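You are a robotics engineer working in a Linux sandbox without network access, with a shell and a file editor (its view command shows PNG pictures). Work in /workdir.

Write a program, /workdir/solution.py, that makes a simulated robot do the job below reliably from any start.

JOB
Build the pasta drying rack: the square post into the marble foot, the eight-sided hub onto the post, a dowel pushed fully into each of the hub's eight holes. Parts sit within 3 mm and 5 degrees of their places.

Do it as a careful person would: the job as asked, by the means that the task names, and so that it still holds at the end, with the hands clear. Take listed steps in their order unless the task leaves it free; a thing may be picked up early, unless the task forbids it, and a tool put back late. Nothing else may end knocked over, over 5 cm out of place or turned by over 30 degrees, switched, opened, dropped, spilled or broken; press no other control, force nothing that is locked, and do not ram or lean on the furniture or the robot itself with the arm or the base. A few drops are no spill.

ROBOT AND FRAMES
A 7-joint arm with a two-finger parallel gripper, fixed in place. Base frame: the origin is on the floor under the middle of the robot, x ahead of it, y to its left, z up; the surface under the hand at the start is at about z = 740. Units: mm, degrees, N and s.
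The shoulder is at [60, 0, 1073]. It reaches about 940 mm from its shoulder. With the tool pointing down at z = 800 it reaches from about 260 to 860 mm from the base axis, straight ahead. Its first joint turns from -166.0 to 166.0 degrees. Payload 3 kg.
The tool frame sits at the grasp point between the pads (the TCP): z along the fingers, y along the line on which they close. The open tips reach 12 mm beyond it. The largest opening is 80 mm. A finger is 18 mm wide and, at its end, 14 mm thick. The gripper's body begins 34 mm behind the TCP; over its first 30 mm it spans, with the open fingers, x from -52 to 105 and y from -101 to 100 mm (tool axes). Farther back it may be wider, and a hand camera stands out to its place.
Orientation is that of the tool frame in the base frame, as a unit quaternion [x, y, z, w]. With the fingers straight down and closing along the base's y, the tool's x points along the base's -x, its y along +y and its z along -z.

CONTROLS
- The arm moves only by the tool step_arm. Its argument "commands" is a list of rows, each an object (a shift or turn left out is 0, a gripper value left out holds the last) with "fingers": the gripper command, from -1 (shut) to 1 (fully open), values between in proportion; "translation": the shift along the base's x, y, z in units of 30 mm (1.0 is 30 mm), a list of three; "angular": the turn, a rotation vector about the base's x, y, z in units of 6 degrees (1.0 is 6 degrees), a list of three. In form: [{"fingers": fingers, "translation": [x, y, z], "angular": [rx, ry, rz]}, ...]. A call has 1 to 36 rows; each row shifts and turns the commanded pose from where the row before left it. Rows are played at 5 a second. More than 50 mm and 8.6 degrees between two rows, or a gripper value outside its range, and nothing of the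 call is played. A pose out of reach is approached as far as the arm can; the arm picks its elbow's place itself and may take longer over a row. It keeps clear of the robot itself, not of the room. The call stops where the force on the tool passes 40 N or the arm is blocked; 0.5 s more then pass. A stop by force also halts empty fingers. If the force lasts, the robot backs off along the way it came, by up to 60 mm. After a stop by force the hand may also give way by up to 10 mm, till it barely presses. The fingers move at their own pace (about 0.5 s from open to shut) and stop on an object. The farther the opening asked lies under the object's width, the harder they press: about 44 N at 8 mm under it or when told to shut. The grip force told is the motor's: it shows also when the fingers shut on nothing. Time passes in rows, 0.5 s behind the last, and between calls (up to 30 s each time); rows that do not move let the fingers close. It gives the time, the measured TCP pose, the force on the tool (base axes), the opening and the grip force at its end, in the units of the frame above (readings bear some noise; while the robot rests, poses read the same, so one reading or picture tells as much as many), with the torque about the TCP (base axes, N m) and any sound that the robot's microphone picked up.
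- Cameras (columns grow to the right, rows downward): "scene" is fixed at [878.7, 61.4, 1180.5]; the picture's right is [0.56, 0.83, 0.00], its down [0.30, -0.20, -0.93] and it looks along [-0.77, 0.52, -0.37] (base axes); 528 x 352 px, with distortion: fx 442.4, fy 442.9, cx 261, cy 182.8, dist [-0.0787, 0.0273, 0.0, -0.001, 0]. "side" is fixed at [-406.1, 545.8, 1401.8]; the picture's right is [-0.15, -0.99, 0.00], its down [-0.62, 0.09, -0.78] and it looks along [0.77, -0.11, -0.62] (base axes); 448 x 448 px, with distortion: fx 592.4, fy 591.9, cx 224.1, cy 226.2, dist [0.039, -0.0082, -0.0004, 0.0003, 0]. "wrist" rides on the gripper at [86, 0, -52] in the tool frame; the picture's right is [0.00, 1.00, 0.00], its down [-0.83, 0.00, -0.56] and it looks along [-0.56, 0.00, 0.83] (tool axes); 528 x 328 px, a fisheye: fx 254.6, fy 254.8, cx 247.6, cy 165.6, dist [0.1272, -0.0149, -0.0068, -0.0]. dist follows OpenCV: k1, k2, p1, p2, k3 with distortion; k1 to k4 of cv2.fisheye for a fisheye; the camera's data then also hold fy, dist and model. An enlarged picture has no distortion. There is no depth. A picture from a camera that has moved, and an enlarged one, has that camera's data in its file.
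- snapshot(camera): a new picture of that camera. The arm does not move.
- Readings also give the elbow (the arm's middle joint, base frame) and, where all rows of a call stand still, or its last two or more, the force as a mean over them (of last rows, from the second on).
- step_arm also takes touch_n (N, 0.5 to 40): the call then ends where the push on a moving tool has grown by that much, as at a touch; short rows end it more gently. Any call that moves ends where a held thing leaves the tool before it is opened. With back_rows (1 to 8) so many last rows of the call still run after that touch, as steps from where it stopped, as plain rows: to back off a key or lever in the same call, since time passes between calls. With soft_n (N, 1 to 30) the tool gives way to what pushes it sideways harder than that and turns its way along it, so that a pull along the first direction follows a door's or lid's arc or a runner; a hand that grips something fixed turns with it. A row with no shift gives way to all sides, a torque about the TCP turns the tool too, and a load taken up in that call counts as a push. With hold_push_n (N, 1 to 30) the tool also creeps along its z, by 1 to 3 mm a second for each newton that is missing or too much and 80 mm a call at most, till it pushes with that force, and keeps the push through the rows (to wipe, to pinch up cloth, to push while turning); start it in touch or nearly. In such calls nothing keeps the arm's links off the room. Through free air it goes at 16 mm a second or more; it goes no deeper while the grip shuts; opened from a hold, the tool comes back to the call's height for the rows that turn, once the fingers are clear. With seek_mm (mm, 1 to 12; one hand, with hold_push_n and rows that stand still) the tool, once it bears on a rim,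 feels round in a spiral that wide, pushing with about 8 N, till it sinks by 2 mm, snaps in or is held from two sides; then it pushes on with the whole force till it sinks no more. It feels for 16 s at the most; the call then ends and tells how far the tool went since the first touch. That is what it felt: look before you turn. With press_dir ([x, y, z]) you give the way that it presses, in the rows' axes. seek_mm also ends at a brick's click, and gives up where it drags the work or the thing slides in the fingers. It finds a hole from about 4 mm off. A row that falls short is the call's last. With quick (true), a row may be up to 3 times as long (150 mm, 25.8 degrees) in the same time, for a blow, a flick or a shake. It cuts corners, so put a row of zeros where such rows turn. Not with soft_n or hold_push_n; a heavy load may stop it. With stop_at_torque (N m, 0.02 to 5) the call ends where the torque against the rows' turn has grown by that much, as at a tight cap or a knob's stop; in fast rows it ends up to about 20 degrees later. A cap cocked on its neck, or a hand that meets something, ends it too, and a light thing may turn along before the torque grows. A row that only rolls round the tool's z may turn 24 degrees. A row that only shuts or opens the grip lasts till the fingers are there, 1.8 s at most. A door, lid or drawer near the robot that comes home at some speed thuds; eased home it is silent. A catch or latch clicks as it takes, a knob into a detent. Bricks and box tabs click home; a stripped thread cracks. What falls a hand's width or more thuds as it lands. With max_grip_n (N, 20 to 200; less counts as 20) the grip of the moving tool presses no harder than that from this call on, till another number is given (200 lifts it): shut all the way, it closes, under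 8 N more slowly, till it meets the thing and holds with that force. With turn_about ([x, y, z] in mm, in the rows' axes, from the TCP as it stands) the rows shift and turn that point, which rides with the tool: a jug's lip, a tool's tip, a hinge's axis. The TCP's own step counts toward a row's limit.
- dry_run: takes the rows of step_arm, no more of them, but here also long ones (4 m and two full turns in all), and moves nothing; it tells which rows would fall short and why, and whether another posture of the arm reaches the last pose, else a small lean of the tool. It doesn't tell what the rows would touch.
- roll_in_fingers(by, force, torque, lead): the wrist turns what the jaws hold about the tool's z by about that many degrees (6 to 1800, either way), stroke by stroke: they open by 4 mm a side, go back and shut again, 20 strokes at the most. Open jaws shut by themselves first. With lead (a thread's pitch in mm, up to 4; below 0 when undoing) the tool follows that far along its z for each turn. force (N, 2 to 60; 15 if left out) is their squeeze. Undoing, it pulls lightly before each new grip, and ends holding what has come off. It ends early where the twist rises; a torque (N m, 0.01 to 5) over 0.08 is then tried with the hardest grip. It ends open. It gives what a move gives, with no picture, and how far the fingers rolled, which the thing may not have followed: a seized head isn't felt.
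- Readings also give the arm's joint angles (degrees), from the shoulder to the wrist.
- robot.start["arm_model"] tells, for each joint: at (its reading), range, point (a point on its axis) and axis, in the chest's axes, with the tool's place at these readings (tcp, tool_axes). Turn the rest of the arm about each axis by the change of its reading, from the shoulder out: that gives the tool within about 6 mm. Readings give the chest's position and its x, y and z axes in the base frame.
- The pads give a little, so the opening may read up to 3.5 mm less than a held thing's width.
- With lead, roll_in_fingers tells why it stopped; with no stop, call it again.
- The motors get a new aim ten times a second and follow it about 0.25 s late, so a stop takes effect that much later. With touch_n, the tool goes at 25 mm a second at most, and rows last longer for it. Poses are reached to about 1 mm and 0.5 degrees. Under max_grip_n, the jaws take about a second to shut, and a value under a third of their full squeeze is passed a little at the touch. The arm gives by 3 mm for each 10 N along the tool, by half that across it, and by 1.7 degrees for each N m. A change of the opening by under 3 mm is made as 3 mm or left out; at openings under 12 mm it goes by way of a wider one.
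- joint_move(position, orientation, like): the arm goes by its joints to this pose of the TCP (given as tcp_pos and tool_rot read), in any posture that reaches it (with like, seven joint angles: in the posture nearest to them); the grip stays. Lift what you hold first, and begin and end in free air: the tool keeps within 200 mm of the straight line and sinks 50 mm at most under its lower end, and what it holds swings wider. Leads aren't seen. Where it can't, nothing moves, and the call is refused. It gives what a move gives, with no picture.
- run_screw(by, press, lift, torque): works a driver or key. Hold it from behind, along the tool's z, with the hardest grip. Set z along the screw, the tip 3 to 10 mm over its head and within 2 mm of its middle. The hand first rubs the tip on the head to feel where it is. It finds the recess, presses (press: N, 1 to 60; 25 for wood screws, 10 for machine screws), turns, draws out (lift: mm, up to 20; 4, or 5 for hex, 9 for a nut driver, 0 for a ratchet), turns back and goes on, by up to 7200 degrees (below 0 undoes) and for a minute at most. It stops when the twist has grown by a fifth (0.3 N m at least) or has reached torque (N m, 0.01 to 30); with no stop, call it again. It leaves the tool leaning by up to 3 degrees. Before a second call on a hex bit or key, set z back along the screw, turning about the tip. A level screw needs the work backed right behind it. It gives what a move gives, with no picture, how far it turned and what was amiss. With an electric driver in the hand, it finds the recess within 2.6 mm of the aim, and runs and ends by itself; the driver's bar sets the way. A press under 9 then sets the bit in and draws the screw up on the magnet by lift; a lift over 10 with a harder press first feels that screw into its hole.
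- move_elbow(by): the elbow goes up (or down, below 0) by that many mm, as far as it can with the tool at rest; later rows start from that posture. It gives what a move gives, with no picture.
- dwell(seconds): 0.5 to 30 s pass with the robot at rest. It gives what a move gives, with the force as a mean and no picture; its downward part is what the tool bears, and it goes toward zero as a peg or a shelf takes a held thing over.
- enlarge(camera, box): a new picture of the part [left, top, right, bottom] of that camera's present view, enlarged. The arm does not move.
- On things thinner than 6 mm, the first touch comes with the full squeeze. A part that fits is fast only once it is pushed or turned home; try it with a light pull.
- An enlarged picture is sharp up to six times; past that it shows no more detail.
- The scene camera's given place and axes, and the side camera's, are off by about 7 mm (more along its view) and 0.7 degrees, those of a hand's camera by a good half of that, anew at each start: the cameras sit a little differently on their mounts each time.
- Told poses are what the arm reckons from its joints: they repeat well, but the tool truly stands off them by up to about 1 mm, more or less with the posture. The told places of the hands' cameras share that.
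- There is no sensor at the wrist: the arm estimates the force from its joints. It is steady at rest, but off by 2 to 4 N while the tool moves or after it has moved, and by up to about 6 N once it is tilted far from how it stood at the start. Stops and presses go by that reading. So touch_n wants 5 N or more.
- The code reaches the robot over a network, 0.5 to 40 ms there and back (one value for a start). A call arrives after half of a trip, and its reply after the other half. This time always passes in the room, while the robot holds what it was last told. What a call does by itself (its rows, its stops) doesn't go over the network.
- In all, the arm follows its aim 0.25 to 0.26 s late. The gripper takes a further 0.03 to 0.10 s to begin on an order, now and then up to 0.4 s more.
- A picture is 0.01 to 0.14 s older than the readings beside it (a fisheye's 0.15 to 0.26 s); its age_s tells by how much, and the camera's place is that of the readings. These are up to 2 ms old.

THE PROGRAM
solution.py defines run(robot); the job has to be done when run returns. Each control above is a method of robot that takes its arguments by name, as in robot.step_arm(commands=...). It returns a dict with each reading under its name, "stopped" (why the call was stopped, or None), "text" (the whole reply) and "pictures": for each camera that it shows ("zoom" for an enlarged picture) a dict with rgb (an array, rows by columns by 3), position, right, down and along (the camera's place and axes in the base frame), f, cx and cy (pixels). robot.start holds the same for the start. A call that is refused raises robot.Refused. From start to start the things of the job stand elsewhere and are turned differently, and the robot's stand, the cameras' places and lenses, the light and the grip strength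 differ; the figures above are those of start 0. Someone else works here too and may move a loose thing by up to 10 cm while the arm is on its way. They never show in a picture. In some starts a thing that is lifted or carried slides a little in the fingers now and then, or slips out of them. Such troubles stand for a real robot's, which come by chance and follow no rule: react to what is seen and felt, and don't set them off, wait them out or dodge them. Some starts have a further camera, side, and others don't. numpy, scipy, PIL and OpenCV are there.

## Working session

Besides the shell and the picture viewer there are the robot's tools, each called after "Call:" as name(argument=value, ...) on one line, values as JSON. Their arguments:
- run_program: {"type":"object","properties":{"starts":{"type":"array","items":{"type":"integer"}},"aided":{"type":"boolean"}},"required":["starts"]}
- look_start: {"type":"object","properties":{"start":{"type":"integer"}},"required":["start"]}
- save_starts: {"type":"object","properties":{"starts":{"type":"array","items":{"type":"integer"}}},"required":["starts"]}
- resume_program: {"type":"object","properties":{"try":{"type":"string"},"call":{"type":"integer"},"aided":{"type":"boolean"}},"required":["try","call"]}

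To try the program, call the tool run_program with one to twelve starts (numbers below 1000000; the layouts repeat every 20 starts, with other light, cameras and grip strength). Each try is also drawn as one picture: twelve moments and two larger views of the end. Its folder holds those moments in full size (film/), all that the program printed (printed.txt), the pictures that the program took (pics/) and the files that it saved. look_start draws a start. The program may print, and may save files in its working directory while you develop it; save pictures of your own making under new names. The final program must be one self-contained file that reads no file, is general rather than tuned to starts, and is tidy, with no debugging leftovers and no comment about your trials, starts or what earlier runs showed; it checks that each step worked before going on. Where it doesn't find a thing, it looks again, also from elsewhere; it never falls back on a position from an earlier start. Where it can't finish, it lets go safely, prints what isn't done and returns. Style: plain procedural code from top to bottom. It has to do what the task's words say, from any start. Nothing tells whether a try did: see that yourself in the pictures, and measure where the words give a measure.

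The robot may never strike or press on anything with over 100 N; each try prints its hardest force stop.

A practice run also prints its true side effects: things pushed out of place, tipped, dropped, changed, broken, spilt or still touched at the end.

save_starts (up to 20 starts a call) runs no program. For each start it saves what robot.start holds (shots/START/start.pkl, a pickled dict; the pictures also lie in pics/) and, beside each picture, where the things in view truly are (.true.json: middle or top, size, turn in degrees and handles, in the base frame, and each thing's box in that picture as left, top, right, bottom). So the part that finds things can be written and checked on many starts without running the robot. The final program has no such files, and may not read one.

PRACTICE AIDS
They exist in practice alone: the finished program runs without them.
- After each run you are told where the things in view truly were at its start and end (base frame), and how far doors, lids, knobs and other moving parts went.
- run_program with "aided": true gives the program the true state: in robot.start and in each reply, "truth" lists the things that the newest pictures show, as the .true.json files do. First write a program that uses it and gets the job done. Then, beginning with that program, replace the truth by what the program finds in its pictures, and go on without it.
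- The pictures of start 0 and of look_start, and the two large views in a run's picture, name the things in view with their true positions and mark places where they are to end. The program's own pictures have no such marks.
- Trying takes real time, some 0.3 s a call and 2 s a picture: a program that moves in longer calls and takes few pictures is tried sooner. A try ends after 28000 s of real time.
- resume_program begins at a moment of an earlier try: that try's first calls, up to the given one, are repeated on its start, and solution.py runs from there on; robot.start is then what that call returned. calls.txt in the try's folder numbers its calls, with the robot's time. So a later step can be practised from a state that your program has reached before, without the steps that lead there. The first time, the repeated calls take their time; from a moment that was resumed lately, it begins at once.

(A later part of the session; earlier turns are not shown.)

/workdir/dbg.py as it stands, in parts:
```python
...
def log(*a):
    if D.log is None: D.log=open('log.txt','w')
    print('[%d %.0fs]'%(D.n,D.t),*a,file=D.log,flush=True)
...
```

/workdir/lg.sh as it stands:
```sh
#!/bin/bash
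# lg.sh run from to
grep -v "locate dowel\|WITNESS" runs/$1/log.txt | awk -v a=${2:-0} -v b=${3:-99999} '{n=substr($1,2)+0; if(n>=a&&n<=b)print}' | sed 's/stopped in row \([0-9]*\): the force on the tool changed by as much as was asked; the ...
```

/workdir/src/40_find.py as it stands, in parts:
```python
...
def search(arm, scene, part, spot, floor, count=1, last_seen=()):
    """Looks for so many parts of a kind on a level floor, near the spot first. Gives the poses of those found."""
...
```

Call:
run_program(starts=[31,33,34,35,36,37,38,28], aided=true)

```text
start 31: the program ran to its end; ended at 191 s after 174 calls; force stops 0; side effects: none; picture: runs/028_start31/film.png
truly, at the start (base frame, mm): marble foot middle [186.0, 573.0, 767.0], turned -40.0 degrees; square post middle [350.0, 670.0, 752.0], turned -44.0 degrees; eight-sided hub middle [98.0, 441.0, 779.0], turned 61.0 degrees; dowel middle [263.0, 304.0, 758.0], turned 48.0 degrees; dowel middle [286.0, 329.0, 758.0], turned 48.0 degrees; dowel middle [309.0, 354.0, 758.0], turned 48.0 degrees; dowel middle [331.0, 379.0, 758.0], turned 48.0 degrees; dowel middle [354.0, 404.0, 758.0], turned 48.0 degrees; dowel middle [377.0, 430.0, 758.0], turned 48.0 degrees; dowel middle [400.0, 455.0, 758.0], turned 48.0 degrees; dowel middle [423.0, 480.0, 758.0], turned 48.0 degrees; brown mailer right inner wall middle [26.0, 660.0, 741.0], turned to 0.0 degrees (shut 90.0, open 0.0); brown mailer right wall top middle [3.0, 682.0, 741.0], turned to 0.0 degrees (shut 90.0, open 0.0); dowel rest middle [343.0, 393.0, 749.0], turned -42.0 degrees; brown mailer right front ear middle [-86.0, 648.0, 741.0], turned to -0.0 degrees (shut 90.0, open 0.0); brown mailer right outer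 wall middle [-20.0, 705.0, 741.0], turned to -0.0 degrees (shut 90.0, open 0.0)
truly, at the end (base frame, mm): marble foot middle [186.0, 573.0, 767.0], turned -40.0 degrees; square post middle [393.0, 703.0, 755.0], turned 135.0 degrees; eight-sided hub middle [98.0, 441.0, 779.0], turned 61.0 degrees; dowel middle [263.0, 304.0, 758.0], turned 48.0 degrees; dowel middle [286.0, 329.0, 758.0], turned 48.0 degrees; dowel middle [309.0, 354.0, 758.0], turned 48.0 degrees; dowel middle [331.0, 379.0, 758.0], turned 48.0 degrees; dowel middle [354.0, 404.0, 758.0], turned 48.0 degrees; dowel middle [377.0, 430.0, 758.0], turned 48.0 degrees; dowel middle [400.0, 455.0, 758.0], turned 48.0 degrees; dowel middle [423.0, 480.0, 758.0], turned 48.0 degrees
truly, parts that move: brown mailer right inner wall turns from 90 (shut) to 0 (open) degrees: 0 at the start, 0 to 0 on the way, 0 at the end; brown mailer right wall top turns from 90 (shut) to 0 (open) degrees: 0 at the start, 0 to 0 on the way, 0 at the end; brown mailer right front ear turns from 90 (shut) to 0 (open) degrees: -0 at the start, -0 to -0 on the way, -0 at the end; brown mailer right outer wall turns from 90 (shut) to 0 (open) degrees: -0 at the start, -0 to -0 on the way, -0 at the end; brown mailer right back ear turns from 90 (shut) to 0 (open) degrees: 0 at the start, 0 to 0 on the way, 0 at the end; brown mailer right lid wing turns from 90 (shut) to 0 (open) degrees: 0 at the start, 0 to 0 on the way, 0 at the end
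Trouble: the post slipped out of the fingers.
Trouble: the hand didn't get where it should (None).
Trouble: the hand didn't get where it should (None).
Trouble: the hand didn't get where it should (None).
Trouble: the hand didn't get where it should (None).
Trouble: the hand didn't get where it should (None).
Not done: the post isn't in the foot; the hub isn't on the post; no dowel in 8 of the holes.

start 33: the program ran to its end; ended at 963 s after 690 calls; force stops 0; side effects: none; picture: runs/028_start33/film.png
truly, at the start (base frame, mm): marble foot middle [387.0, 641.0, 767.0], turned 50.0 degrees; square post middle [515.0, 712.0, 752.0], turned -41.0 degrees; eight-sided hub middle [225.0, 543.0, 779.0], turned -14.0 degrees; dowel middle [384.0, 356.0, 758.0], turned 39.0 degrees; dowel middle [410.0, 377.0, 758.0], turned 39.0 degrees; dowel middle [436.0, 399.0, 758.0], turned 39.0 degrees; dowel middle [462.0, 421.0, 758.0], turned 39.0 degrees; dowel middle [489.0, 442.0, 758.0], turned 39.0 degrees; dowel middle [515.0, 464.0, 758.0], turned 39.0 degrees; dowel middle [541.0, 485.0, 758.0], turned 39.0 degrees; dowel middle [568.0, 507.0, 758.0], turned 39.0 degrees; dowel rest middle [476.0, 432.0, 749.0], turned -51.0 degrees; whey pan middle [615.0, 290.0, 751.0], turned 45.0 degrees
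truly, at the end (base frame, mm): marble foot middle [388.0, 641.0, 767.0], turned 51.0 degrees; square post middle [388.0, 641.0, 866.0], turned -129.0 degrees; eight-sided hub middle [388.0, 641.0, 997.0], turned -39.0 degrees; dowel middle [398.0, 543.0, 995.0], turned 23.0 degrees; dowel middle [464.0, 579.0, 995.0], turned 67.0 degrees; dowel middle [325.0, 565.0, 995.0], turned -26.0 degrees; dowel middle [485.0, 651.0, 996.0], turned 102.0 degrees; dowel middle [450.0, 717.0, 996.0], turned 146.0 degrees; dowel middle [290.0, 631.0, 995.0], turned -68.0 degrees; dowel middle [378.0, 739.0, 996.0], turned -32.0 degrees; dowel middle [312.0, 703.0, 995.0], turned -116.0 degrees
truly, parts that move: brown mailer right inner wall turns from 90 (shut) to 0 (open) degrees: 0 at the start, 0 to 0 on the way, 0 at the end; brown mailer right wall top turns from 90 (shut) to 0 (open) degrees: 0 at the start, 0 to 0 on the way, 0 at the end; brown mailer right outer wall turns from 90 (shut) to 0 (open) degrees: -0 at the start, -0 to -0 on the way, -0 at the end; brown mailer right back ear turns from 90 (shut) to 0 (open) degrees: 0 at the start, 0 to 0 on the way, 0 at the end; brown mailer right front ear turns from 90 (shut) to 0 (open) degrees: -0 at the start, -0 to -0 on the way, -0 at the end; brown mailer right lid wing turns from 90 (shut) to 0 (open) degrees: 0 at the start, 0 to 0 on the way, 0 at the end
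Trouble: the post isn't where it was.
Trouble: the post slipped out of the fingers.
Trouble: the hub slipped out of the fingers.
The rack is built.

start 34: the program ran to its end; ended at 917 s after 657 calls; force stops 0; side effects: none; picture: runs/028_start34/film.png
truly, at the start (base frame, mm): marble foot middle [306.0, 636.0, 767.0], turned -50.0 degrees; square post middle [464.0, 683.0, 752.0], turned -36.0 degrees; eight-sided hub middle [204.0, 516.0, 779.0], turned -161.0 degrees; dowel middle [366.0, 345.0, 758.0], turned 53.0 degrees; dowel middle [387.0, 373.0, 758.0], turned 53.0 degrees; dowel middle [407.0, 400.0, 758.0], turned 53.0 degrees; dowel middle [427.0, 427.0, 758.0], turned 53.0 degrees; dowel middle [447.0, 455.0, 758.0], turned 53.0 degrees; dowel middle [468.0, 482.0, 758.0], turned 53.0 degrees; dowel middle [488.0, 509.0, 758.0], turned 53.0 degrees; dowel middle [508.0, 536.0, 758.0], turned 53.0 degrees; brown mailer right front ear middle [20.0, 684.0, 741.0], turned to -0.0 degrees (shut 90.0, open 0.0); brown mailer right inner wall middle [132.0, 695.0, 741.0], turned to 0.0 degrees (shut 90.0, open 0.0); brown mailer right wall top middle [109.0, 717.0, 741.0], turned to 0.0 degrees (shut 90.0, open 0.0); brown mailer right outer wall middle [86.0, 740.0, 741.0], turned to -0.0 degrees (shut 90.0, open 0.0); brown mailer front wall middle [-66.0, 768.0, 741.0], turned to 0.0 degrees (shut 90.0, open 0.0)
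truly, at the end (base frame, mm): marble foot middle [306.0, 636.0, 767.0], turned -49.0 degrees; square post middle [306.0, 637.0, 866.0], turned 131.0 degrees; eight-sided hub middle [306.0, 636.0, 997.0], turned -139.0 degrees; dowel middle [298.0, 539.0, 996.0], turned 16.0 degrees; dowel middle [369.0, 562.0, 995.0], turned 56.0 degrees; dowel middle [403.0, 629.0, 995.0], turned 99.0 degrees; dowel middle [232.0, 572.0, 995.0], turned -34.0 degrees; dowel middle [380.0, 700.0, 995.0], turned 134.0 degrees; dowel middle [315.0, 734.0, 996.0], turned -27.0 degrees; dowel middle [208.0, 645.0, 995.0], turned -80.0 degrees; dowel middle [243.0, 712.0, 996.0], turned -121.0 degrees
truly, parts that move: brown mailer right front ear turns from 90 (shut) to 0 (open) degrees: -0 at the start, -0 to -0 on the way, -0 at the end; brown mailer right inner wall turns from 90 (shut) to 0 (open) degrees: 0 at the start, 0 to 0 on the way, 0 at the end; brown mailer right wall top turns from 90 (shut) to 0 (open) degrees: 0 at the start, 0 to 0 on the way, 0 at the end; brown mailer right outer wall turns from 90 (shut) to 0 (open) degrees: -0 at the start, -0 to -0 on the way, -0 at the end; brown mailer front wall turns from 90 (shut) to 0 (open) degrees: 0 at the start, 0 to 0 on the way, 0 at the end; brown mailer right back ear turns from 90 (shut) to 0 (open) degrees: 0 at the start, 0 to 0 on the way, 0 at the end; brown mailer right lid wing turns from 90 (shut) to 0 (open) degrees: 0 at the start, 0 to 0 on the way, 0 at the end
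Trouble: the post slipped out of the fingers.
Trouble: the hub slipped out of the fingers.
The rack is built.

start 35: the program ran to its end; ended at 960 s after 642 calls; force stops 0; side effects: none; picture: runs/028_start35/film.png
truly, at the start (base frame, mm): marble foot middle [340.0, 675.0, 767.0], turned -125.0 degrees; square post middle [465.0, 764.0, 752.0], turned -45.0 degrees; eight-sided hub middle [222.0, 557.0, 779.0], turned -50.0 degrees; dowel middle [384.0, 392.0, 758.0], turned 45.0 degrees; dowel middle [408.0, 416.0, 758.0], turned 45.0 degrees; dowel middle [432.0, 440.0, 758.0], turned 45.0 degrees; dowel middle [456.0, 464.0, 758.0], turned 45.0 degrees; dowel middle [480.0, 488.0, 758.0], turned 45.0 degrees; dowel middle [504.0, 512.0, 758.0], turned 45.0 degrees; dowel middle [529.0, 536.0, 758.0], turned 45.0 degrees; dowel middle [553.0, 560.0, 758.0], turned 45.0 degrees; dowel rest middle [469.0, 476.0, 749.0], turned -45.0 degrees; whey pan middle [580.0, 325.0, 751.0], turned 45.0 degrees; curd mould middle [651.0, 184.0, 773.0], turned 45.0 degrees
truly, at the end (base frame, mm): marble foot middle [340.0, 676.0, 767.0], turned -126.0 degrees; square post middle [340.0, 676.0, 866.0], turned 144.0 degrees; eight-sided hub middle [340.0, 676.0, 997.0], turned -36.0 degrees; dowel middle [355.0, 579.0, 996.0], turned 134.0 degrees; dowel middle [420.0, 619.0, 995.0], turned 70.0 degrees; dowel middle [283.0, 596.0, 995.0], turned -19.0 degrees; dowel middle [437.0, 691.0, 996.0], turned 104.0 degrees; dowel middle [397.0, 756.0, 996.0], turned -145.0 degrees; dowel middle [243.0, 660.0, 995.0], turned -67.0 degrees; dowel middle [324.0, 773.0, 996.0], turned -14.0 degrees; dowel middle [260.0, 733.0, 995.0],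 turned -109.0 degrees
truly, parts that move: brown mailer right inner wall turns from 90 (shut) to 0 (open) degrees: 0 at the start, 0 to 0 on the way, 0 at the end; brown mailer right wall top turns from 90 (shut) to 0 (open) degrees: 0 at the start, 0 to 0 on the way, 0 at the end; brown mailer right outer wall turns from 90 (shut) to 0 (open) degrees: -0 at the start, -0 to -0 on the way, -0 at the end; brown mailer right back ear turns from 90 (shut) to 0 (open) degrees: 0 at the start, 0 to 0 on the way, 0 at the end; brown mailer right front ear turns from 90 (shut) to 0 (open) degrees: -0 at the start, -0 to -0 on the way, -0 at the end; brown mailer right lid wing turns from 90 (shut) to 0 (open) degrees: 0 at the start, 0 to 0 on the way, 0 at the end
Trouble: the post slipped out of the fingers.
Trouble: the post slipped out of the fingers.
Trouble: the hub slipped out of the fingers.
The rack is built.

start 36: the program ran to its end; ended at 826 s after 553 calls; force stops 0; side effects: none; picture: runs/028_start36/film.png
truly, at the start (base frame, mm): marble foot middle [259.0, 593.0, 767.0], turned -115.0 degrees; square post middle [436.0, 639.0, 752.0], turned -45.0 degrees; eight-sided hub middle [167.0, 439.0, 779.0], turned 128.0 degrees; dowel middle [315.0, 287.0, 758.0], turned 53.0 degrees; dowel middle [335.0, 314.0, 758.0], turned 53.0 degrees; dowel middle [355.0, 342.0, 758.0], turned 53.0 degrees; dowel middle [376.0, 369.0, 758.0], turned 53.0 degrees; dowel middle [396.0, 396.0, 758.0], turned 53.0 degrees; dowel middle [417.0, 423.0, 758.0], turned 53.0 degrees; dowel middle [437.0, 450.0, 758.0], turned 53.0 degrees; dowel middle [458.0, 477.0, 758.0], turned 53.0 degrees; curd mould middle [580.0, 113.0, 773.0],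 turned 45.0 degrees; whey pan middle [509.0, 255.0, 751.0], turned 45.0 degrees; dowel rest middle [387.0, 383.0, 749.0], turned -37.0 degrees; follower disc middle [665.0, 198.0, 754.0], turned 45.0 degrees
truly, at the end (base frame, mm): marble foot middle [259.0, 593.0, 767.0], turned -115.0 degrees; square post middle [259.0, 593.0, 866.0], turned 155.0 degrees; eight-sided hub middle [259.0, 593.0, 997.0], turned 155.0 degrees; dowel middle [293.0, 502.0, 995.0], turned 32.0 degrees; dowel middle [348.0, 553.0, 995.0], turned 82.0 degrees; dowel middle [217.0, 504.0, 995.0], turned -11.0 degrees; dowel middle [350.0, 628.0, 995.0], turned 126.0 degrees; dowel middle [167.0, 560.0, 995.0], turned -55.0 degrees; dowel middle [300.0, 683.0, 995.0], turned 171.0 degrees; dowel middle [224.0, 685.0, 996.0], turned -139.0 degrees; dowel middle [169.0, 633.0, 995.0], turned -97.0 degrees
truly, parts that move: brown mailer right inner wall turns from 90 (shut) to 0 (open) degrees: 0 at the start, 0 to 0 on the way, 0 at the end; brown mailer right wall top turns from 90 (shut) to 0 (open) degrees: 0 at the start, 0 to 0 on the way, 0 at the end; brown mailer right outer wall turns from 90 (shut) to 0 (open) degrees: -0 at the start, -0 to -0 on the way, -0 at the end; brown mailer right back ear turns from 90 (shut) to 0 (open) degrees: 0 at the start, 0 to 0 on the way, 0 at the end; brown mailer right lid wing turns from 90 (shut) to 0 (open) degrees: 0 at the start, 0 to 0 on the way, 0 at the end; brown mailer right front ear turns from 90 (shut) to 0 (open) degrees: -0 at the start, -0 to -0 on the way, -0 at the end
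Trouble: the post slipped out of the fingers.
Trouble: the hub slipped out of the fingers.
The rack is built.

start 37: the program ran to its end; ended at 1035 s after 733 calls; force stops 0; side effects: none; picture: runs/028_start37/film.png
truly, at the start (base frame, mm): marble foot middle [320.0, 555.0, 767.0], turned -51.0 degrees; square post middle [491.0, 653.0, 752.0], turned -53.0 degrees; eight-sided hub middle [163.0, 501.0, 779.0], turned 135.0 degrees; dowel middle [388.0, 329.0, 758.0], turned 42.0 degrees; dowel middle [413.0, 352.0, 758.0], turned 42.0 degrees; dowel middle [438.0, 374.0, 758.0], turned 42.0 degrees; dowel middle [464.0, 397.0, 758.0], turned 42.0 degrees; dowel middle [489.0, 420.0, 758.0], turned 42.0 degrees; dowel middle [514.0, 443.0, 758.0], turned 42.0 degrees; dowel middle [540.0, 465.0, 758.0], turned 42.0 degrees; dowel middle [565.0, 488.0, 758.0], turned 42.0 degrees; dowel rest middle [477.0, 409.0, 749.0], turned -48.0 degrees; brown mailer right inner wall middle [167.0, 660.0, 741.0], turned to 0.0 degrees (shut 90.0, open 0.0); brown mailer right front ear middle [55.0, 648.0, 741.0], turned to -0.0 degrees (shut 90.0, open 0.0); brown mailer right wall top middle [144.0, 682.0, 741.0], turned to 0.0 degrees (shut 90.0, open 0.0)
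truly, at the end (base frame, mm): marble foot middle [321.0, 556.0, 767.0], turned -51.0 degrees; square post middle [321.0, 556.0, 866.0], turned 39.0 degrees; eight-sided hub middle [321.0, 556.0, 997.0], turned 129.0 degrees; dowel middle [383.0, 480.0, 995.0], turned -156.0 degrees; dowel middle [312.0, 458.0, 996.0], turned 16.0 degrees; dowel middle [419.0, 546.0, 996.0], turned 108.0 degrees; dowel middle [397.0, 618.0, 996.0], turned -84.0 degrees; dowel middle [245.0, 494.0, 996.0], turned 88.0 degrees; dowel middle [329.0, 654.0, 996.0], turned -26.0 degrees; dowel middle [223.0, 566.0, 995.0], turned 66.0 degrees; dowel middle [258.0, 631.0, 995.0], turned -139.0 degrees
truly, parts that move: brown mailer right inner wall turns from 90 (shut) to 0 (open) degrees: 0 at the start, 0 to 0 on the way, 0 at the end; brown mailer right front ear turns from 90 (shut) to 0 (open) degrees: -0 at the start, -0 to -0 on the way, -0 at the end; brown mailer right wall top turns from 90 (shut) to 0 (open) degrees: 0 at the start, 0 to 0 on the way, 0 at the end; brown mailer right outer wall turns from 90 (shut) to 0 (open) degrees: -0 at the start, -0 to -0 on the way, -0 at the end; brown mailer right back ear turns from 90 (shut) to 0 (open) degrees: 0 at the start, 0 to 0 on the way, 0 at the end; brown mailer right lid wing turns from 90 (shut) to 0 (open) degrees: 0 at the start, 0 to 0 on the way, 0 at the end
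Trouble: the post slipped out of the fingers.
Trouble: the hub slipped out of the fingers.
Trouble: the dowel slipped out of the fingers.
The rack is built.

start 38: the program ran to its end; ended at 858 s after 580 calls; force stops 0; side effects: none; picture: runs/028_start38/film.png
truly, at the start (base frame, mm): marble foot middle [354.0, 679.0, 767.0], turned -50.0 degrees; square post middle [487.0, 716.0, 752.0], turned -41.0 degrees; eight-sided hub middle [278.0, 511.0, 779.0], turned -154.0 degrees; dowel middle [386.0, 392.0, 758.0], turned 53.0 degrees; dowel middle [406.0, 419.0, 758.0], turned 53.0 degrees; dowel middle [427.0, 446.0, 758.0], turned 53.0 degrees; dowel middle [447.0, 473.0, 758.0], turned 53.0 degrees; dowel middle [468.0, 500.0, 758.0], turned 53.0 degrees; dowel middle [488.0, 528.0, 758.0], turned 53.0 degrees; dowel middle [509.0, 555.0, 758.0], turned 53.0 degrees; dowel middle [529.0, 582.0, 758.0], turned 53.0 degrees; curd mould middle [651.0, 184.0, 773.0], turned 45.0 degrees; whey pan middle [580.0, 325.0, 751.0], turned 45.0 degrees; follower disc middle [735.0, 269.0, 754.0], turned 45.0 degrees; dowel rest middle [458.0, 488.0, 749.0], turned -37.0 degrees
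truly, at the end (base frame, mm): marble foot middle [353.0, 679.0, 767.0], turned -50.0 degrees; square post middle [353.0, 679.0, 866.0], turned 40.0 degrees; eight-sided hub middle [353.0, 680.0, 997.0], turned -140.0 degrees; dowel middle [344.0, 582.0, 996.0], turned 92.0 degrees; dowel middle [416.0, 605.0, 995.0], turned 56.0 degrees; dowel middle [451.0, 672.0, 996.0], turned 91.0 degrees; dowel middle [278.0, 616.0, 995.0], turned -33.0 degrees; dowel middle [428.0, 743.0, 995.0], turned 134.0 degrees; dowel middle [361.0, 777.0, 995.0], turned -17.0 degrees; dowel middle [255.0, 688.0, 995.0], turned -81.0 degrees; dowel middle [289.0, 754.0, 995.0], turned 23.0 degrees
truly, parts that move: brown mailer right inner wall turns from 90 (shut) to 0 (open) degrees: 0 at the start, 0 to 0 on the way, 0 at the end; brown mailer right wall top turns from 90 (shut) to 0 (open) degrees: 0 at the start, 0 to 0 on the way, 0 at the end; brown mailer right outer wall turns from 90 (shut) to 0 (open) degrees: -0 at the start, -0 to -0 on the way, -0 at the end; brown mailer right back ear turns from 90 (shut) to 0 (open) degrees: 0 at the start, 0 to 0 on the way, 0 at the end; brown mailer right front ear turns from 90 (shut) to 0 (open) degrees: -0 at the start, -0 to -0 on the way, -0 at the end; brown mailer right lid wing turns from 90 (shut) to 0 (open) degrees: 0 at the start, 0 to 0 on the way, 0 at the end
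Trouble: the post slipped out of the fingers.
Trouble: the hub slipped out of the fingers.
The rack is built.

start 28: the program ran to its end; ended at 858 s after 594 calls; force stops 0; side effects: none; picture: runs/028_start28/film.png
truly, at the start (base frame, mm): marble foot middle [324.0, 492.0, 767.0], turned -38.0 degrees; square post middle [473.0, 523.0, 752.0], turned -38.0 degrees; eight-sided hub middle [152.0, 403.0, 779.0], turned 20.0 degrees; dowel middle [350.0, 213.0, 758.0], turned 43.0 degrees; dowel middle [375.0, 236.0, 758.0], turned 43.0 degrees; dowel middle [399.0, 260.0, 758.0], turned 43.0 degrees; dowel middle [424.0, 283.0, 758.0], turned 43.0 degrees; dowel middle [449.0, 306.0, 758.0], turned 43.0 degrees; dowel middle [474.0, 330.0, 758.0], turned 43.0 degrees; dowel middle [498.0, 353.0, 758.0], turned 43.0 degrees; dowel middle [523.0, 376.0, 758.0], turned 43.0 degrees; brown mailer right inner wall middle [131.0, 554.0, 741.0], turned to 0.0 degrees (shut 90.0, open 0.0); brown mailer right wall top middle [109.0, 576.0, 741.0], turned to 0.0 degrees (shut 90.0, open 0.0); brown mailer right outer wall middle [86.0, 599.0, 741.0], turned to -0.0 degrees (shut 90.0, open 0.0); brown mailer right front ear middle [20.0, 542.0, 741.0], turned to -0.0 degrees (shut 90.0, open 0.0); brown mailer right back ear middle [143.0, 665.0, 741.0], turned to 0.0 degrees (shut 90.0, open 0.0)
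truly, at the end (base frame, mm): marble foot middle [325.0, 493.0, 767.0], turned -36.0 degrees; square post middle [325.0, 493.0, 866.0], turned -126.0 degrees; eight-sided hub middle [325.0, 493.0, 997.0], turned -36.0 degrees; dowel middle [341.0, 396.0, 996.0], turned 13.0 degrees; dowel middle [404.0, 436.0, 995.0], turned 69.0 degrees; dowel middle [268.0, 413.0, 995.0], turned -20.0 degrees; dowel middle [422.0, 509.0, 995.0], turned 116.0 degrees; dowel middle [382.0, 573.0, 995.0], turned 160.0 degrees; dowel middle [228.0, 478.0, 995.0], turned -65.0 degrees; dowel middle [309.0, 590.0, 995.0], turned -155.0 degrees; dowel middle [245.0, 551.0, 996.0], turned -119.0 degrees
truly, parts that move: brown mailer right inner wall turns from 90 (shut) to 0 (open) degrees: 0 at the start, 0 to 0 on the way, 0 at the end; brown mailer right wall top turns from 90 (shut) to 0 (open) degrees: 0 at the start, 0 to 0 on the way, 0 at the end; brown mailer right outer wall turns from 90 (shut) to 0 (open) degrees: -0 at the start, -0 to -0 on the way, -0 at the end; brown mailer right front ear turns from 90 (shut) to 0 (open) degrees: -0 at the start, -0 to -0 on the way, -0 at the end; brown mailer right back ear turns from 90 (shut) to 0 (open) degrees: 0 at the start, 0 to 0 on the way, 0 at the end; brown mailer right lid wing turns from 90 (shut) to 0 (open) degrees: 0 at the start, 0 to 0 on the way, 0 at the end
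Trouble: the post slipped out of the fingers.
Trouble: the hub slipped out of the fingers.
The rack is built.
```

```bash
cd /workdir; W=230 ./lg.sh 028_start31 50 130 | grep -v "locate post None\|locate foot None\|loose\|true " | head -36; grep -h TROUBLE runs/028_start33/log.txt | head -1 | cut -c1-200
```

```text
[54 62s]   close_in [348.2 671.2 751.7] z[-0.686, 0.728, -0.008] x179.8 moved [-1.5  2.5  1. ] q 0.84 d025 d026 TRUE  post [350.0, 670.0, 752.0] yaw -44.0 tilt 90
[59 70s]   grasped post miss [-0.71  0.59  1.54] [0.16 0.12 0.13] op 23.5 F [-1.   -1.25  1.92] q [ 69.  53.  -2.  86.  -5.  33. -62.]
[60 72s]   TEST DROP post at [347. 670. 796.]
[62 74s] !! TROUBLE the post slipped out of the fingers ['run', 'run', 'build', 'pick_post', 'move', 'glide', 'note'] q 0.84 d027 d028
[62 74s] == survey cpu 5
[65 83s]    jump [ 171.  508. 1156.] like [  78.  -20.   -0.  135.   -0.   39. -180.] got [  79.  -20.   -1.  135.   -1.   40. -179.]
[68 84s]   locate foot [186.5 572.8 735.5] z[0.0, 0.0, 1.0] x50.6 moved [ 0.2 -0.6  0.6] q 0.79 d029 TRUE  foot [186.0, 573.0, 767.0] yaw -40.0 tilt 0
[73 89s]    jump [   9.  517. 1156.] like [  96.  -20.   -0.  135.   -0.   39. -180.] got [  94.  -20.    1.  135.    1.   39. -180.]
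[78 95s]    jump [ 427.  283. 1156.] like [  38.  -30.   -0.  144.   -0.   41. -180.] got [  39.  -30.   -2.  144.   -1.   41. -179.]
[81 98s]    jump [ 159.  452. 1156.] like [  78.  -30.   -0.  145.   -1.   41. -179.] got [  78.  -30.   -1.  144.   -1.   41. -178.]
[82 99s]    jump [  -2.  459. 1156.] like [  98.  -30.   -0.  144.   -1.   41. -179.] got [  98.  -30.   -0.  144.   -1.   41. -179.]
[82 99s] !! TROUBLE the arm can't swing there (it found no way there; nothing moved) ['find', 'search_fallen_post', 'lookouts', 'visit', 'travel', 'jump', 'jump', 'jump'] q 0.79 d030
[83 102s] !! TROUBLE the hand didn't get where it should (None) ['survey', 'find', 'search_fallen_post', 'lookouts', 'visit', 'travel', 'move'] q 0.79 d031
[83 102s] == survey cpu 6
[84 105s]    jump [ 171.  508. 1156.] like [  78.  -20.   -0.  135.   -0.   39. -180.] got [  78.  -20.   -0.  136.   -0.   39. -180.]
[87 106s]   locate foot [186.7 572.7 736.2] z[0.0, 0.0, 1.0] x50.5 moved [ 1.3 -1.4  1.7] q 0.79 d032 TRUE  foot [186.0, 573.0, 767.0] yaw -40.0 tilt 0
[92 112s]    jump [   9.  517. 1156.] like [  96.  -20.   -0.  135.   -0.   39. -180.] got [  95.  -20.    1.  136.    0.   39. -180.]
[97 118s]    jump [ 427.  283. 1156.] like [  38.  -30.   -0.  144.   -0.   41. -180.] got [  39.  -30.   -1.  144.   -1.   41. -179.]
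[100 121s]    jump [ 159.  453. 1156.] like [  78.  -30.   -1.  145.   -1.   41. -179.] got [  79.  -30.   -1.  144.   -1.   41. -179.]
[101 123s]    jump [  -2.  459. 1156.] like [  98.  -30.   -0.  144.   -1.   41. -179.] got [  98.  -30.   -0.  145.   -0.   41. -180.]
[101 123s] !! TROUBLE the arm can't swing there (it found no way there; nothing moved) ['find', 'search_fallen_post', 'lookouts', 'visit', 'travel', 'jump', 'jump', 'jump'] q 0.79 d033
[102 126s] !! TROUBLE the hand didn't get where it should (None) ['survey', 'find', 'search_fallen_post', 'lookouts', 'visit', 'travel', 'move'] q 0.79 d034
[102 126s] == survey cpu 7
[103 128s]    jump [ 171.  508. 1156.] like [  78.  -20.   -0.  135.   -0.   39. -180.] got [  78.  -20.    0.  136.    0.   39. -180.]
[106 130s]   locate foot [186.5 572.6 736.4] z[-0.0, 0.0, 1.0] x50.5 moved [ 0.9 -1.1  2. ] q 0.80 d035 TRUE  foot [186.0, 573.0, 767.0] yaw -40.0 tilt 0
[111 135s]    jump [   9.  517. 1156.] like [  96.  -20.   -0.  135.   -0.   39. -180.] got [  95.  -20.    1.  135.    0.   39. -180.]
[116 140s]    jump [ 427.  283. 1156.] like [  38.  -30.   -0.  144.   -0.   41. -180.] got [  39.  -30.   -1.  144.   -1.   41. -179.]
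[119 144s]    jump [ 159.  452. 1156.] like [  78.  -30.   -1.  145.   -1.   41. -179.] got [  79.  -30.   -1.  145.   -1.   41. -179.]
[120 145s]    jump [  -2.  459. 1156.] like [  98.  -30.   -0.  145.   -1.   41. -179.] got [  98.  -30.   -0.  144.   -1.   41. -179.]
[120 145s] !! TROUBLE the arm can't swing there (it found no way there; nothing moved) ['find', 'search_fallen_post', 'lookouts', 'visit', 'travel', 'jump', 'jump', 'jump'] q 0.80 d036
[121 148s] !! TROUBLE the hand didn't get where it should (None) ['survey', 'find', 'search_fallen_post', 'lookouts', 'visit', 'travel', 'move'] q 0.80 d037
[121 148s] == survey cpu 7
[122 150s]    jump [ 171.  508. 1156.] like [  78.  -20.   -0.  135.   -0.   39. -180.] got [  78.  -20.    0.  135.    0.   39. -180.]
[125 151s]   locate foot [186.8 572.6 737.2] z[0.0, -0.0, 1.0] x50.5 moved [-0.1 -0.4  1.3] q 0.83 d038 TRUE  foot [186.0, 573.0, 767.0] yaw -40.0 tilt 0
[130 157s]    jump [   9.  517. 1156.] like [  96.  -20.   -0.  135.   -0.   39. -180.] got [  95.  -20.    1.  136.   -0.   39. -180.]
[51 64s] !! TROUBLE the post isn't where it was ['<module>', 'run', 'run', 'build', 'pick_post', 'close_in'] q -0.42 d023 d024
```

```bash
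cd /workdir; grep -H "  mount" runs/02[348]_start*/log.txt | sed 's/runs.//; s/.log.txt//; s/z\[.*misfit/misfit/' | cut -c1-170; W=200 ./lg.sh 028_start31 0 54 | grep locate;  W=200 ./lg.sh 028_start33 36 75 | grep -v "jump\|loose\|true "
```

```text
023_start12:[24 38s]   mount [-0.43  0.11 -1.15] [ 0.13  0.32 -0.56] foot [260.8 664.3 740. ] misfit 0.50 TRUE  foot [261.0, 665.0, 767.0] yaw -153.0 tilt 0
023_start13:[25 41s]   mount [-1.88 -1.51  7.16] [-0.02  0.39 -0.26] foot [388.3 641.7 741. ] misfit 0.72 TRUE  foot [388.0, 641.0, 767.0] yaw 50.0 tilt 0
023_start15:[21 33s]   mount [ 1.03 -4.25  1.79] [-0.44  0.31 -0.39] foot [339.2 676.5 739.3] misfit 0.46 TRUE  foot [340.0, 675.0, 767.0] yaw -125.0 tilt 0
023_start16:[23 32s]   mount [1.47 3.57 3.83] [ 0.18  0.2  -0.31] foot [259.2 592.6 739.5] misfit 0.46 TRUE  foot [259.0, 593.0, 767.0] yaw -115.0 tilt 0
023_start17:[23 30s]   mount [-0.62 -1.5  -1.45] [-0.04  0.1  -0.3 ] foot [320.4 556.5 740.6] misfit 0.57 TRUE  foot [320.0, 555.0, 767.0] yaw -51.0 tilt 0
023_start18:[22 36s]   mount [  0.82  -3.94 -10.93] [0.08 0.55 0.18] foot [352.5 679.8 741.8] misfit 0.35 TRUE  foot [353.0, 679.0, 767.0] yaw -50.0 tilt 0
023_start19:[23 37s]   mount [ 1.19 -0.86 -8.28] [ 0.04 -0.01  0.06] foot [412.7 608.5 740.4] misfit 0.47 TRUE  foot [413.0, 609.0, 767.0] yaw 132.0 tilt 0
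023_start21:[26 40s]   mount [ 2.41 -5.76  0.91] [-0.39 -0.04  0.2 ] foot [454.5 577.  740.5] misfit 0.44 TRUE  foot [455.0, 578.0, 767.0] yaw -48.0 tilt 0
023_start23:[22 31s]   mount [-3.37  0.76  0.35] [0.23 0.37 0.24] foot [259.3 627.1 739.9] misfit 0.48 TRUE  foot [260.0, 627.0, 767.0] yaw -54.0 tilt 0
023_start26:[24 32s]   mount [ 1.66  4.01 -2.12] [-0.06  0.37 -0.16] foot [370.6 542.  739.3] misfit 0.59 TRUE  foot [370.0, 541.0, 767.0] yaw -50.0 tilt 0
023_start28:[22 31s]   mount [-1.39 -6.52 -1.66] [-0.2  -0.31 -0.04] foot [323.1 491.9 739.5] misfit 0.50 TRUE  foot [324.0, 492.0, 767.0] yaw -38.0 tilt 0
023_start9:[25 40s]   mount [0.11 0.6  3.69] [ 0.28 -0.2  -0.16] foot [380.1 639.6 739.7] misfit 0.52 TRUE  foot [380.0, 639.0, 767.0] yaw -45.0 tilt 0
024_start20:[22 31s]   mount [ 1.82 -1.2   2.08] [-0.49 -0.38  0.26] foot [234.9 616.6 739.6] misfit 0.44 TRUE  foot [235.0, 616.0, 767.0] yaw -130.0 tilt 0
024_start22:[48 75s]   mount [ 2.13 -1.62  4.06] [-0.37  0.49 -0.29] foot [252.  701.8 738.8] misfit 0.47 TRUE  foot [252.0, 703.0, 767.0] yaw 39.0 tilt 0
024_start24:[22 32s]   mount [-2.5  -0.26  2.42] [-0.51  0.02  0.12] foot [303.9 599.1 739.8] misfit 0.53 TRUE  foot [303.0, 599.0, 767.0] yaw -31.0 tilt 0
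024_start25:[23 32s]   mount [-0.58  4.48 -6.34] [ 0.04 -0.09  0.09] foot [268.3 629.1 739.6] misfit 0.61 TRUE  foot [269.0, 629.0, 767.0] yaw -46.0 tilt 0
024_start27:[48 73s]   mount [ -0.13  -1.05 -13.26] [ 0.05 -0.35  0.38] foot [292.  682.1 739.6] misfit 0.44 TRUE  foot [290.0, 682.0, 767.0] yaw -51.0 tilt 0
024_start29:[24 37s]   mount [ 1.37  6.33 -6.95] [ 0.14 -0.09  0.04] foot [379.1 639.9 740.2] misfit 0.63 TRUE  foot [380.0, 639.0, 767.0] yaw -45.0 tilt 0
024_start30:[22 32s]   mount [-4.75 -0.33 -0.21] [-0.13  0.3  -0.11] foot [308.2 565.5 740.2] misfit 0.47 TRUE  foot [309.0, 564.0, 767.0] yaw -47.0 tilt 0
024_start32:[25 39s]   mount [4.66 0.45 4.53] [-0.12 -0.1  -0.09] foot [259.8 664.7 740.5] misfit 0.50 TRUE  foot [261.0, 665.0, 767.0] yaw -153.0 tilt 0
028_start28:[22 31s]   mount [-1.27 -6.49 -1.5 ] [-0.21 -0.35  0.01] foot [323.3 491.8 739.3] misfit 0.59 TRUE  foot [324.0, 492.0, 767.0] yaw -38.0 tilt 0
028_start31:[24 34s]   mount [-0.96 -0.32 -4.52] [-0.4  -0.15  0.08] foot [186.4 573.5 739.4] misfit 0.55 TRUE  foot [186.0, 573.0, 767.0] yaw -40.0 tilt 0
028_start33:[21 34s]   mount [-0.83  0.05 -4.08] [-0.05 -0.47  0.16] foot [388.1 641.  739.5] misfit 0.46 TRUE  foot [387.0, 641.0, 767.0] yaw 50.0 tilt 0
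028_start34:[24 38s]   mount [ 0.51 -3.15 -3.18] [-0.37  0.1   0.15] foot [305.3 636.1 740. ] misfit 0.53 TRUE  foot [306.0, 636.0, 767.0] yaw -50.0 tilt 0
028_start35:[22 36s]   mount [-1.89  0.91  4.52] [-0.03 -0.32  0.47] foot [339.9 675.5 740. ] misfit 0.35 TRUE  foot [340.0, 675.0, 767.0] yaw -125.0 tilt 0
028_start36:[22 29s]   mount [-1.   -2.51 -0.59] [-0.45  0.75  0.04] foot [258.9 593.6 739.8] misfit 0.38 TRUE  foot [259.0, 593.0, 767.0] yaw -115.0 tilt 0
028_start37:[24 35s]   mount [ 0.93  2.36 -7.99] [-0.06  0.02 -0.42] foot [321.  555.6 740.4] misfit 0.48 TRUE  foot [320.0, 555.0, 767.0] yaw -51.0 tilt 0
028_start38:[22 34s]   mount [-0.29  0.07 -1.36] [0.35 0.29 0.44] foot [353.2 679.6 739.7] misfit 0.45 TRUE  foot [354.0, 679.0, 767.0] yaw -50.0 tilt 0
[6 11s]   locate foot [188.4 572.3 732.8] z[-0.006, 0.003, 1.0] x50.6 moved [-0.4 -0.7 -0.7] q 0.96 d001 TRUE  foot [186.0, 573.0, 767.0] yaw -40.0 tilt 0
[10 16s]   locate foot [188.2 573.5 736.3] z[-0.005, -0.002, 1.0] x50.5 moved [-0.3  1.1  3.5] q 1.00 d002 TRUE  foot [186.0, 573.0, 767.0] yaw -40.0 tilt 0
[12 18s]   locate foot [187.9 573.6 735.3] z[-0.004, -0.006, 1.0] x50.5 moved [-0.3  0.1 -1. ] q 0.97 d003 TRUE  foot [186.0, 573.0, 767.0] yaw -40.0 tilt 0
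[14 21s]   locate foot [185.2 571.4 734.4] z[-0.005, -0.001, 1.0] x50.6 moved [-2.7 -2.2 -0.9] q 0.90 d004 TRUE  foot [186.0, 573.0, 767.0] yaw -40.0 tilt 0
[16 24s]   locate foot [184.7 572.1 736.1] z[-0.005, 0.003, 1.0] x50.6 moved [-0.5  0.7  1.7] q 0.99 d005 TRUE  foot [186.0, 573.0, 767.0] yaw -40.0 tilt 0
[18 26s]   locate foot [186.3 579.2 734.5] z[-0.001, 0.003, 1.0] x50.4 moved [ 1.6  7.  -1.6] q 0.91 d006 TRUE  foot [186.0, 573.0, 767.0] yaw -40.0 tilt 0
[20 29s]   locate foot [188.1 574.4 733.9] z[0.003, 0.002, 1.0] x50.5 moved [ 1.8 -4.8 -0.6] q 0.89 d007 TRUE  foot [186.0, 573.0, 767.0] yaw -40.0 tilt 0
[22 32s]   locate foot [185.6 576.7 732.9] z[0.002, 0.002, 1.0] x50.5 moved [-2.5  2.4 -1. ] q 0.89 d008 TRUE  foot [186.0, 573.0, 767.0] yaw -40.0 tilt 0
[24 34s]   locate foot [185.  575.9 732.8] z[0.001, 0.003, 1.0] x50.5 moved [-0.6 -0.8 -0.2] q 0.86 d009 TRUE  foot [186.0, 573.0, 767.0] yaw -40.0 tilt 0
[30 43s]   locate post [349.7 668.7 750.7] z[-0.692, 0.722, -0.002] x-145.6 moved [-2.7 -2.8 -0.7] q 0.99 d010 TRUE  post [350.0, 670.0, 752.0] yaw -44.0 tilt 90
[32 43s]   locate hub [ 98.2 439.6 739. ] z[-0.003, 0.001, 1.0] x16.4 moved [ 1.1 -1.3  0.2] q 0.93 d011 TRUE d hub [98.0, 441.0, 779.0] yaw 61.0 tilt 0
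[43 44s] == pick_post cpu 4
[43 44s]   plan grip [524.8 696.2 765.7] z[0.018, 0.265, -0.964] x-41.5 held [-14.8   0.   17.6] z[-0.985, 0.0, 0.174] x180.0 q [ 53.  47.   4.  88.   9.  32. -90.] merit 4
[51 64s] !! TROUBLE the post isn't where it was ['build', 'pick_post', 'close_in'] q -0.42 d023 d024
[51 64s] == survey cpu 5
[57 75s]   locate foot [387.2 639.7 736.2] z[0.0, -0.0, 1.0] x50.4 moved [ 0.6 -2.4  2.2] q 0.79 d025 TRUE  foot [387.0, 641.0, 767.0] yaw 50.0 tilt 0
[59 75s]   locate post [555.1 645.8 750.9] z[-0.724, 0.69, -0.001] x70.1 moved [-2.1  0.1 -0.6] q 1.00 d026 TRUE  post [556.0, 648.0, 752.0] yaw -131.0 tilt 90
[61 75s]   locate hub [223.6 542.3 738.9] z[0.001, 0.003, 1.0] x31.2 moved [ 0.8 -1.2  2.2] q 0.96 d027 TRUE d hub [225.0, 543.0, 779.0] yaw -14.0 tilt 0
```

```bash
cd /workdir; cat > t26.py <<'E'
import re,glob,numpy as np
for f in sorted(glob.glob('runs/02[348]_start*/log.txt')):
    L=open(f).read().split('\n');cal=None
    for i,l in enumerate(L):
        m=re.search(r'mount .* foot \[(.*?)\]',l)
        if m: cal=np.array(m.group(1).split(),float)
        if '== stand_post' in l:
            for k in L[i+1:i+6]:
                m=re.search(r'locate foot \[(.*?)\].*moved \[(.*?)\] q (\S+).*TRUE  foot \[(.*?)\]',k)
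                if m:
                    p=np.array(m.group(1).split(),float);t=np.array(m.group(4).split(','),float)
                    n=0
                    for kk in L[i+1:]:
                        if 'pressed' in kk:n+=1
                        if ' seat ' in kk or 'TROUBLE' in kk:break
                    print(f.split('/')[1],'vs truth',(p-t+[0,0,27]).round(1),'cal vs truth',(cal-t+[0,0,27]).round(1),'guess z %.1f'%(p[2]-float(m.group(2).split()[2])),'q',m.group(3),'presses',n)
E
python3 t26.py
```

```text
Traceback (most recent call last):
  File "/workdir/t26.py", line 6, in <module>
    if m: cal=np.array(m.group(1).split(),float)
              ~~~~~~~~^^^^^^^^^^^^^^^^^^^^^^^^^^
ValueError: could not convert string to float: '261.0,'
```

```bash
cd /workdir; sed -i 's/mount \.\* foot \\\[(\.\*?)\\\]/mount .*? foot \\[(.*?)\\]/' t26.py; python3 t26.py
```

```text
023_start12 vs truth [-0.8  0.3 -2.7] cal vs truth [-0.2 -0.7  0. ] guess z 739.9 q 0.87 presses 4
023_start13 vs truth [1.3 1.8 0.4] cal vs truth [0.3 0.7 1. ] guess z 741.0 q 0.96 presses 46
023_start15 vs truth [ 0.5  1.4 -1.4] cal vs truth [-0.8  1.5 -0.7] guess z 739.3 q 0.89 presses 1
023_start16 vs truth [-0.5  0.8 -1.9] cal vs truth [ 0.2 -0.4 -0.5] guess z 739.5 q 0.95 presses 6
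023_start17 vs truth [ 2.3  2.6 -1.4] cal vs truth [-46.6 -35.5   0.6] guess z 738.8 q 0.90 presses 28
023_start18 vs truth [ 1.2  1.2 -1.5] cal vs truth [-0.5  0.8  1.8] guess z 741.8 q 0.91 presses 7
023_start19 vs truth [ 0.1 -0.5 -0.8] cal vs truth [-0.3 -0.5  0.4] guess z 740.4 q 0.94 presses 6
023_start21 vs truth [ 0.  -0.2 -1.8] cal vs truth [-0.5 -1.   0.5] guess z 740.6 q 0.87 presses 6
023_start23 vs truth [-1.   0.5 -1.5] cal vs truth [-0.7  0.1 -0.1] guess z 739.9 q 0.91 presses 1
023_start26 vs truth [ 1.5  2.6 -2.1] cal vs truth [ 0.6  1.  -0.7] guess z 739.3 q 0.89 presses 23
023_start28 vs truth [-0.5  1.2 -2.3] cal vs truth [-0.9 -0.1 -0.5] guess z 739.4 q 0.91 presses 15
023_start9 vs truth [ 1.7 -0.1 -3.1] cal vs truth [ 0.1  0.6 -0.3] guess z 738.6 q 0.95 presses 5
024_start22 vs truth [ 0.1 -0.3 -2. ] cal vs truth [ 0.  -1.2 -1.2] guess z 738.8 q 0.96 presses 2
024_start24 vs truth [ 1.   0.8 -1.8] cal vs truth [ 0.9  0.1 -0.2] guess z 739.8 q 0.94 presses 1
024_start25 vs truth [-0.2  2.9 -3.3] cal vs truth [-0.7  0.1 -0.4] guess z 736.3 q 0.85 presses 1
024_start27 vs truth [ 1.2  0.8 -1.1] cal vs truth [ 2.   0.1 -0.4] guess z 739.6 q 0.94 presses 1
024_start29 vs truth [-1.5  0.9 -1.9] cal vs truth [-0.9  0.9  0.2] guess z 740.2 q 0.95 presses 2
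024_start29 vs truth [-1.4  1.1 -2.4] cal vs truth [-0.9  0.9  0.2] guess z 741.2 q 0.89 presses 1
024_start30 vs truth [ 0.5  2.2 -1.4] cal vs truth [-0.8  1.5  0.2] guess z 740.2 q 0.90 presses 2
028_start28 vs truth [-0.9  1.8 -3.4] cal vs truth [-0.7 -0.2 -0.7] guess z 738.3 q 0.93 presses 4
028_start33 vs truth [ 0.5  2.8 -4.7] cal vs truth [ 1.1  0.  -0.5] guess z 736.6 q 0.87 presses 24
028_start34 vs truth [-0.3  0.5 -2.2] cal vs truth [-0.7  0.1  0. ] guess z 741.7 q 0.94 presses 2
028_start35 vs truth [-0.7  1.  -2.1] cal vs truth [-0.1  0.5  0. ] guess z 739.3 q 0.93 presses 6
028_start36 vs truth [-0.2  1.3 -1.5] cal vs truth [-0.1  0.6 -0.2] guess z 739.3 q 0.94 presses 1
028_start37 vs truth [ 2.6  1.7 -0.5] cal vs truth [1.  0.6 0.4] guess z 740.6 q 0.91 presses 34
028_start38 vs truth [-0.6  1.1 -1.7] cal vs truth [-0.8  0.6 -0.3] guess z 740.2 q 0.97 presses 5
```

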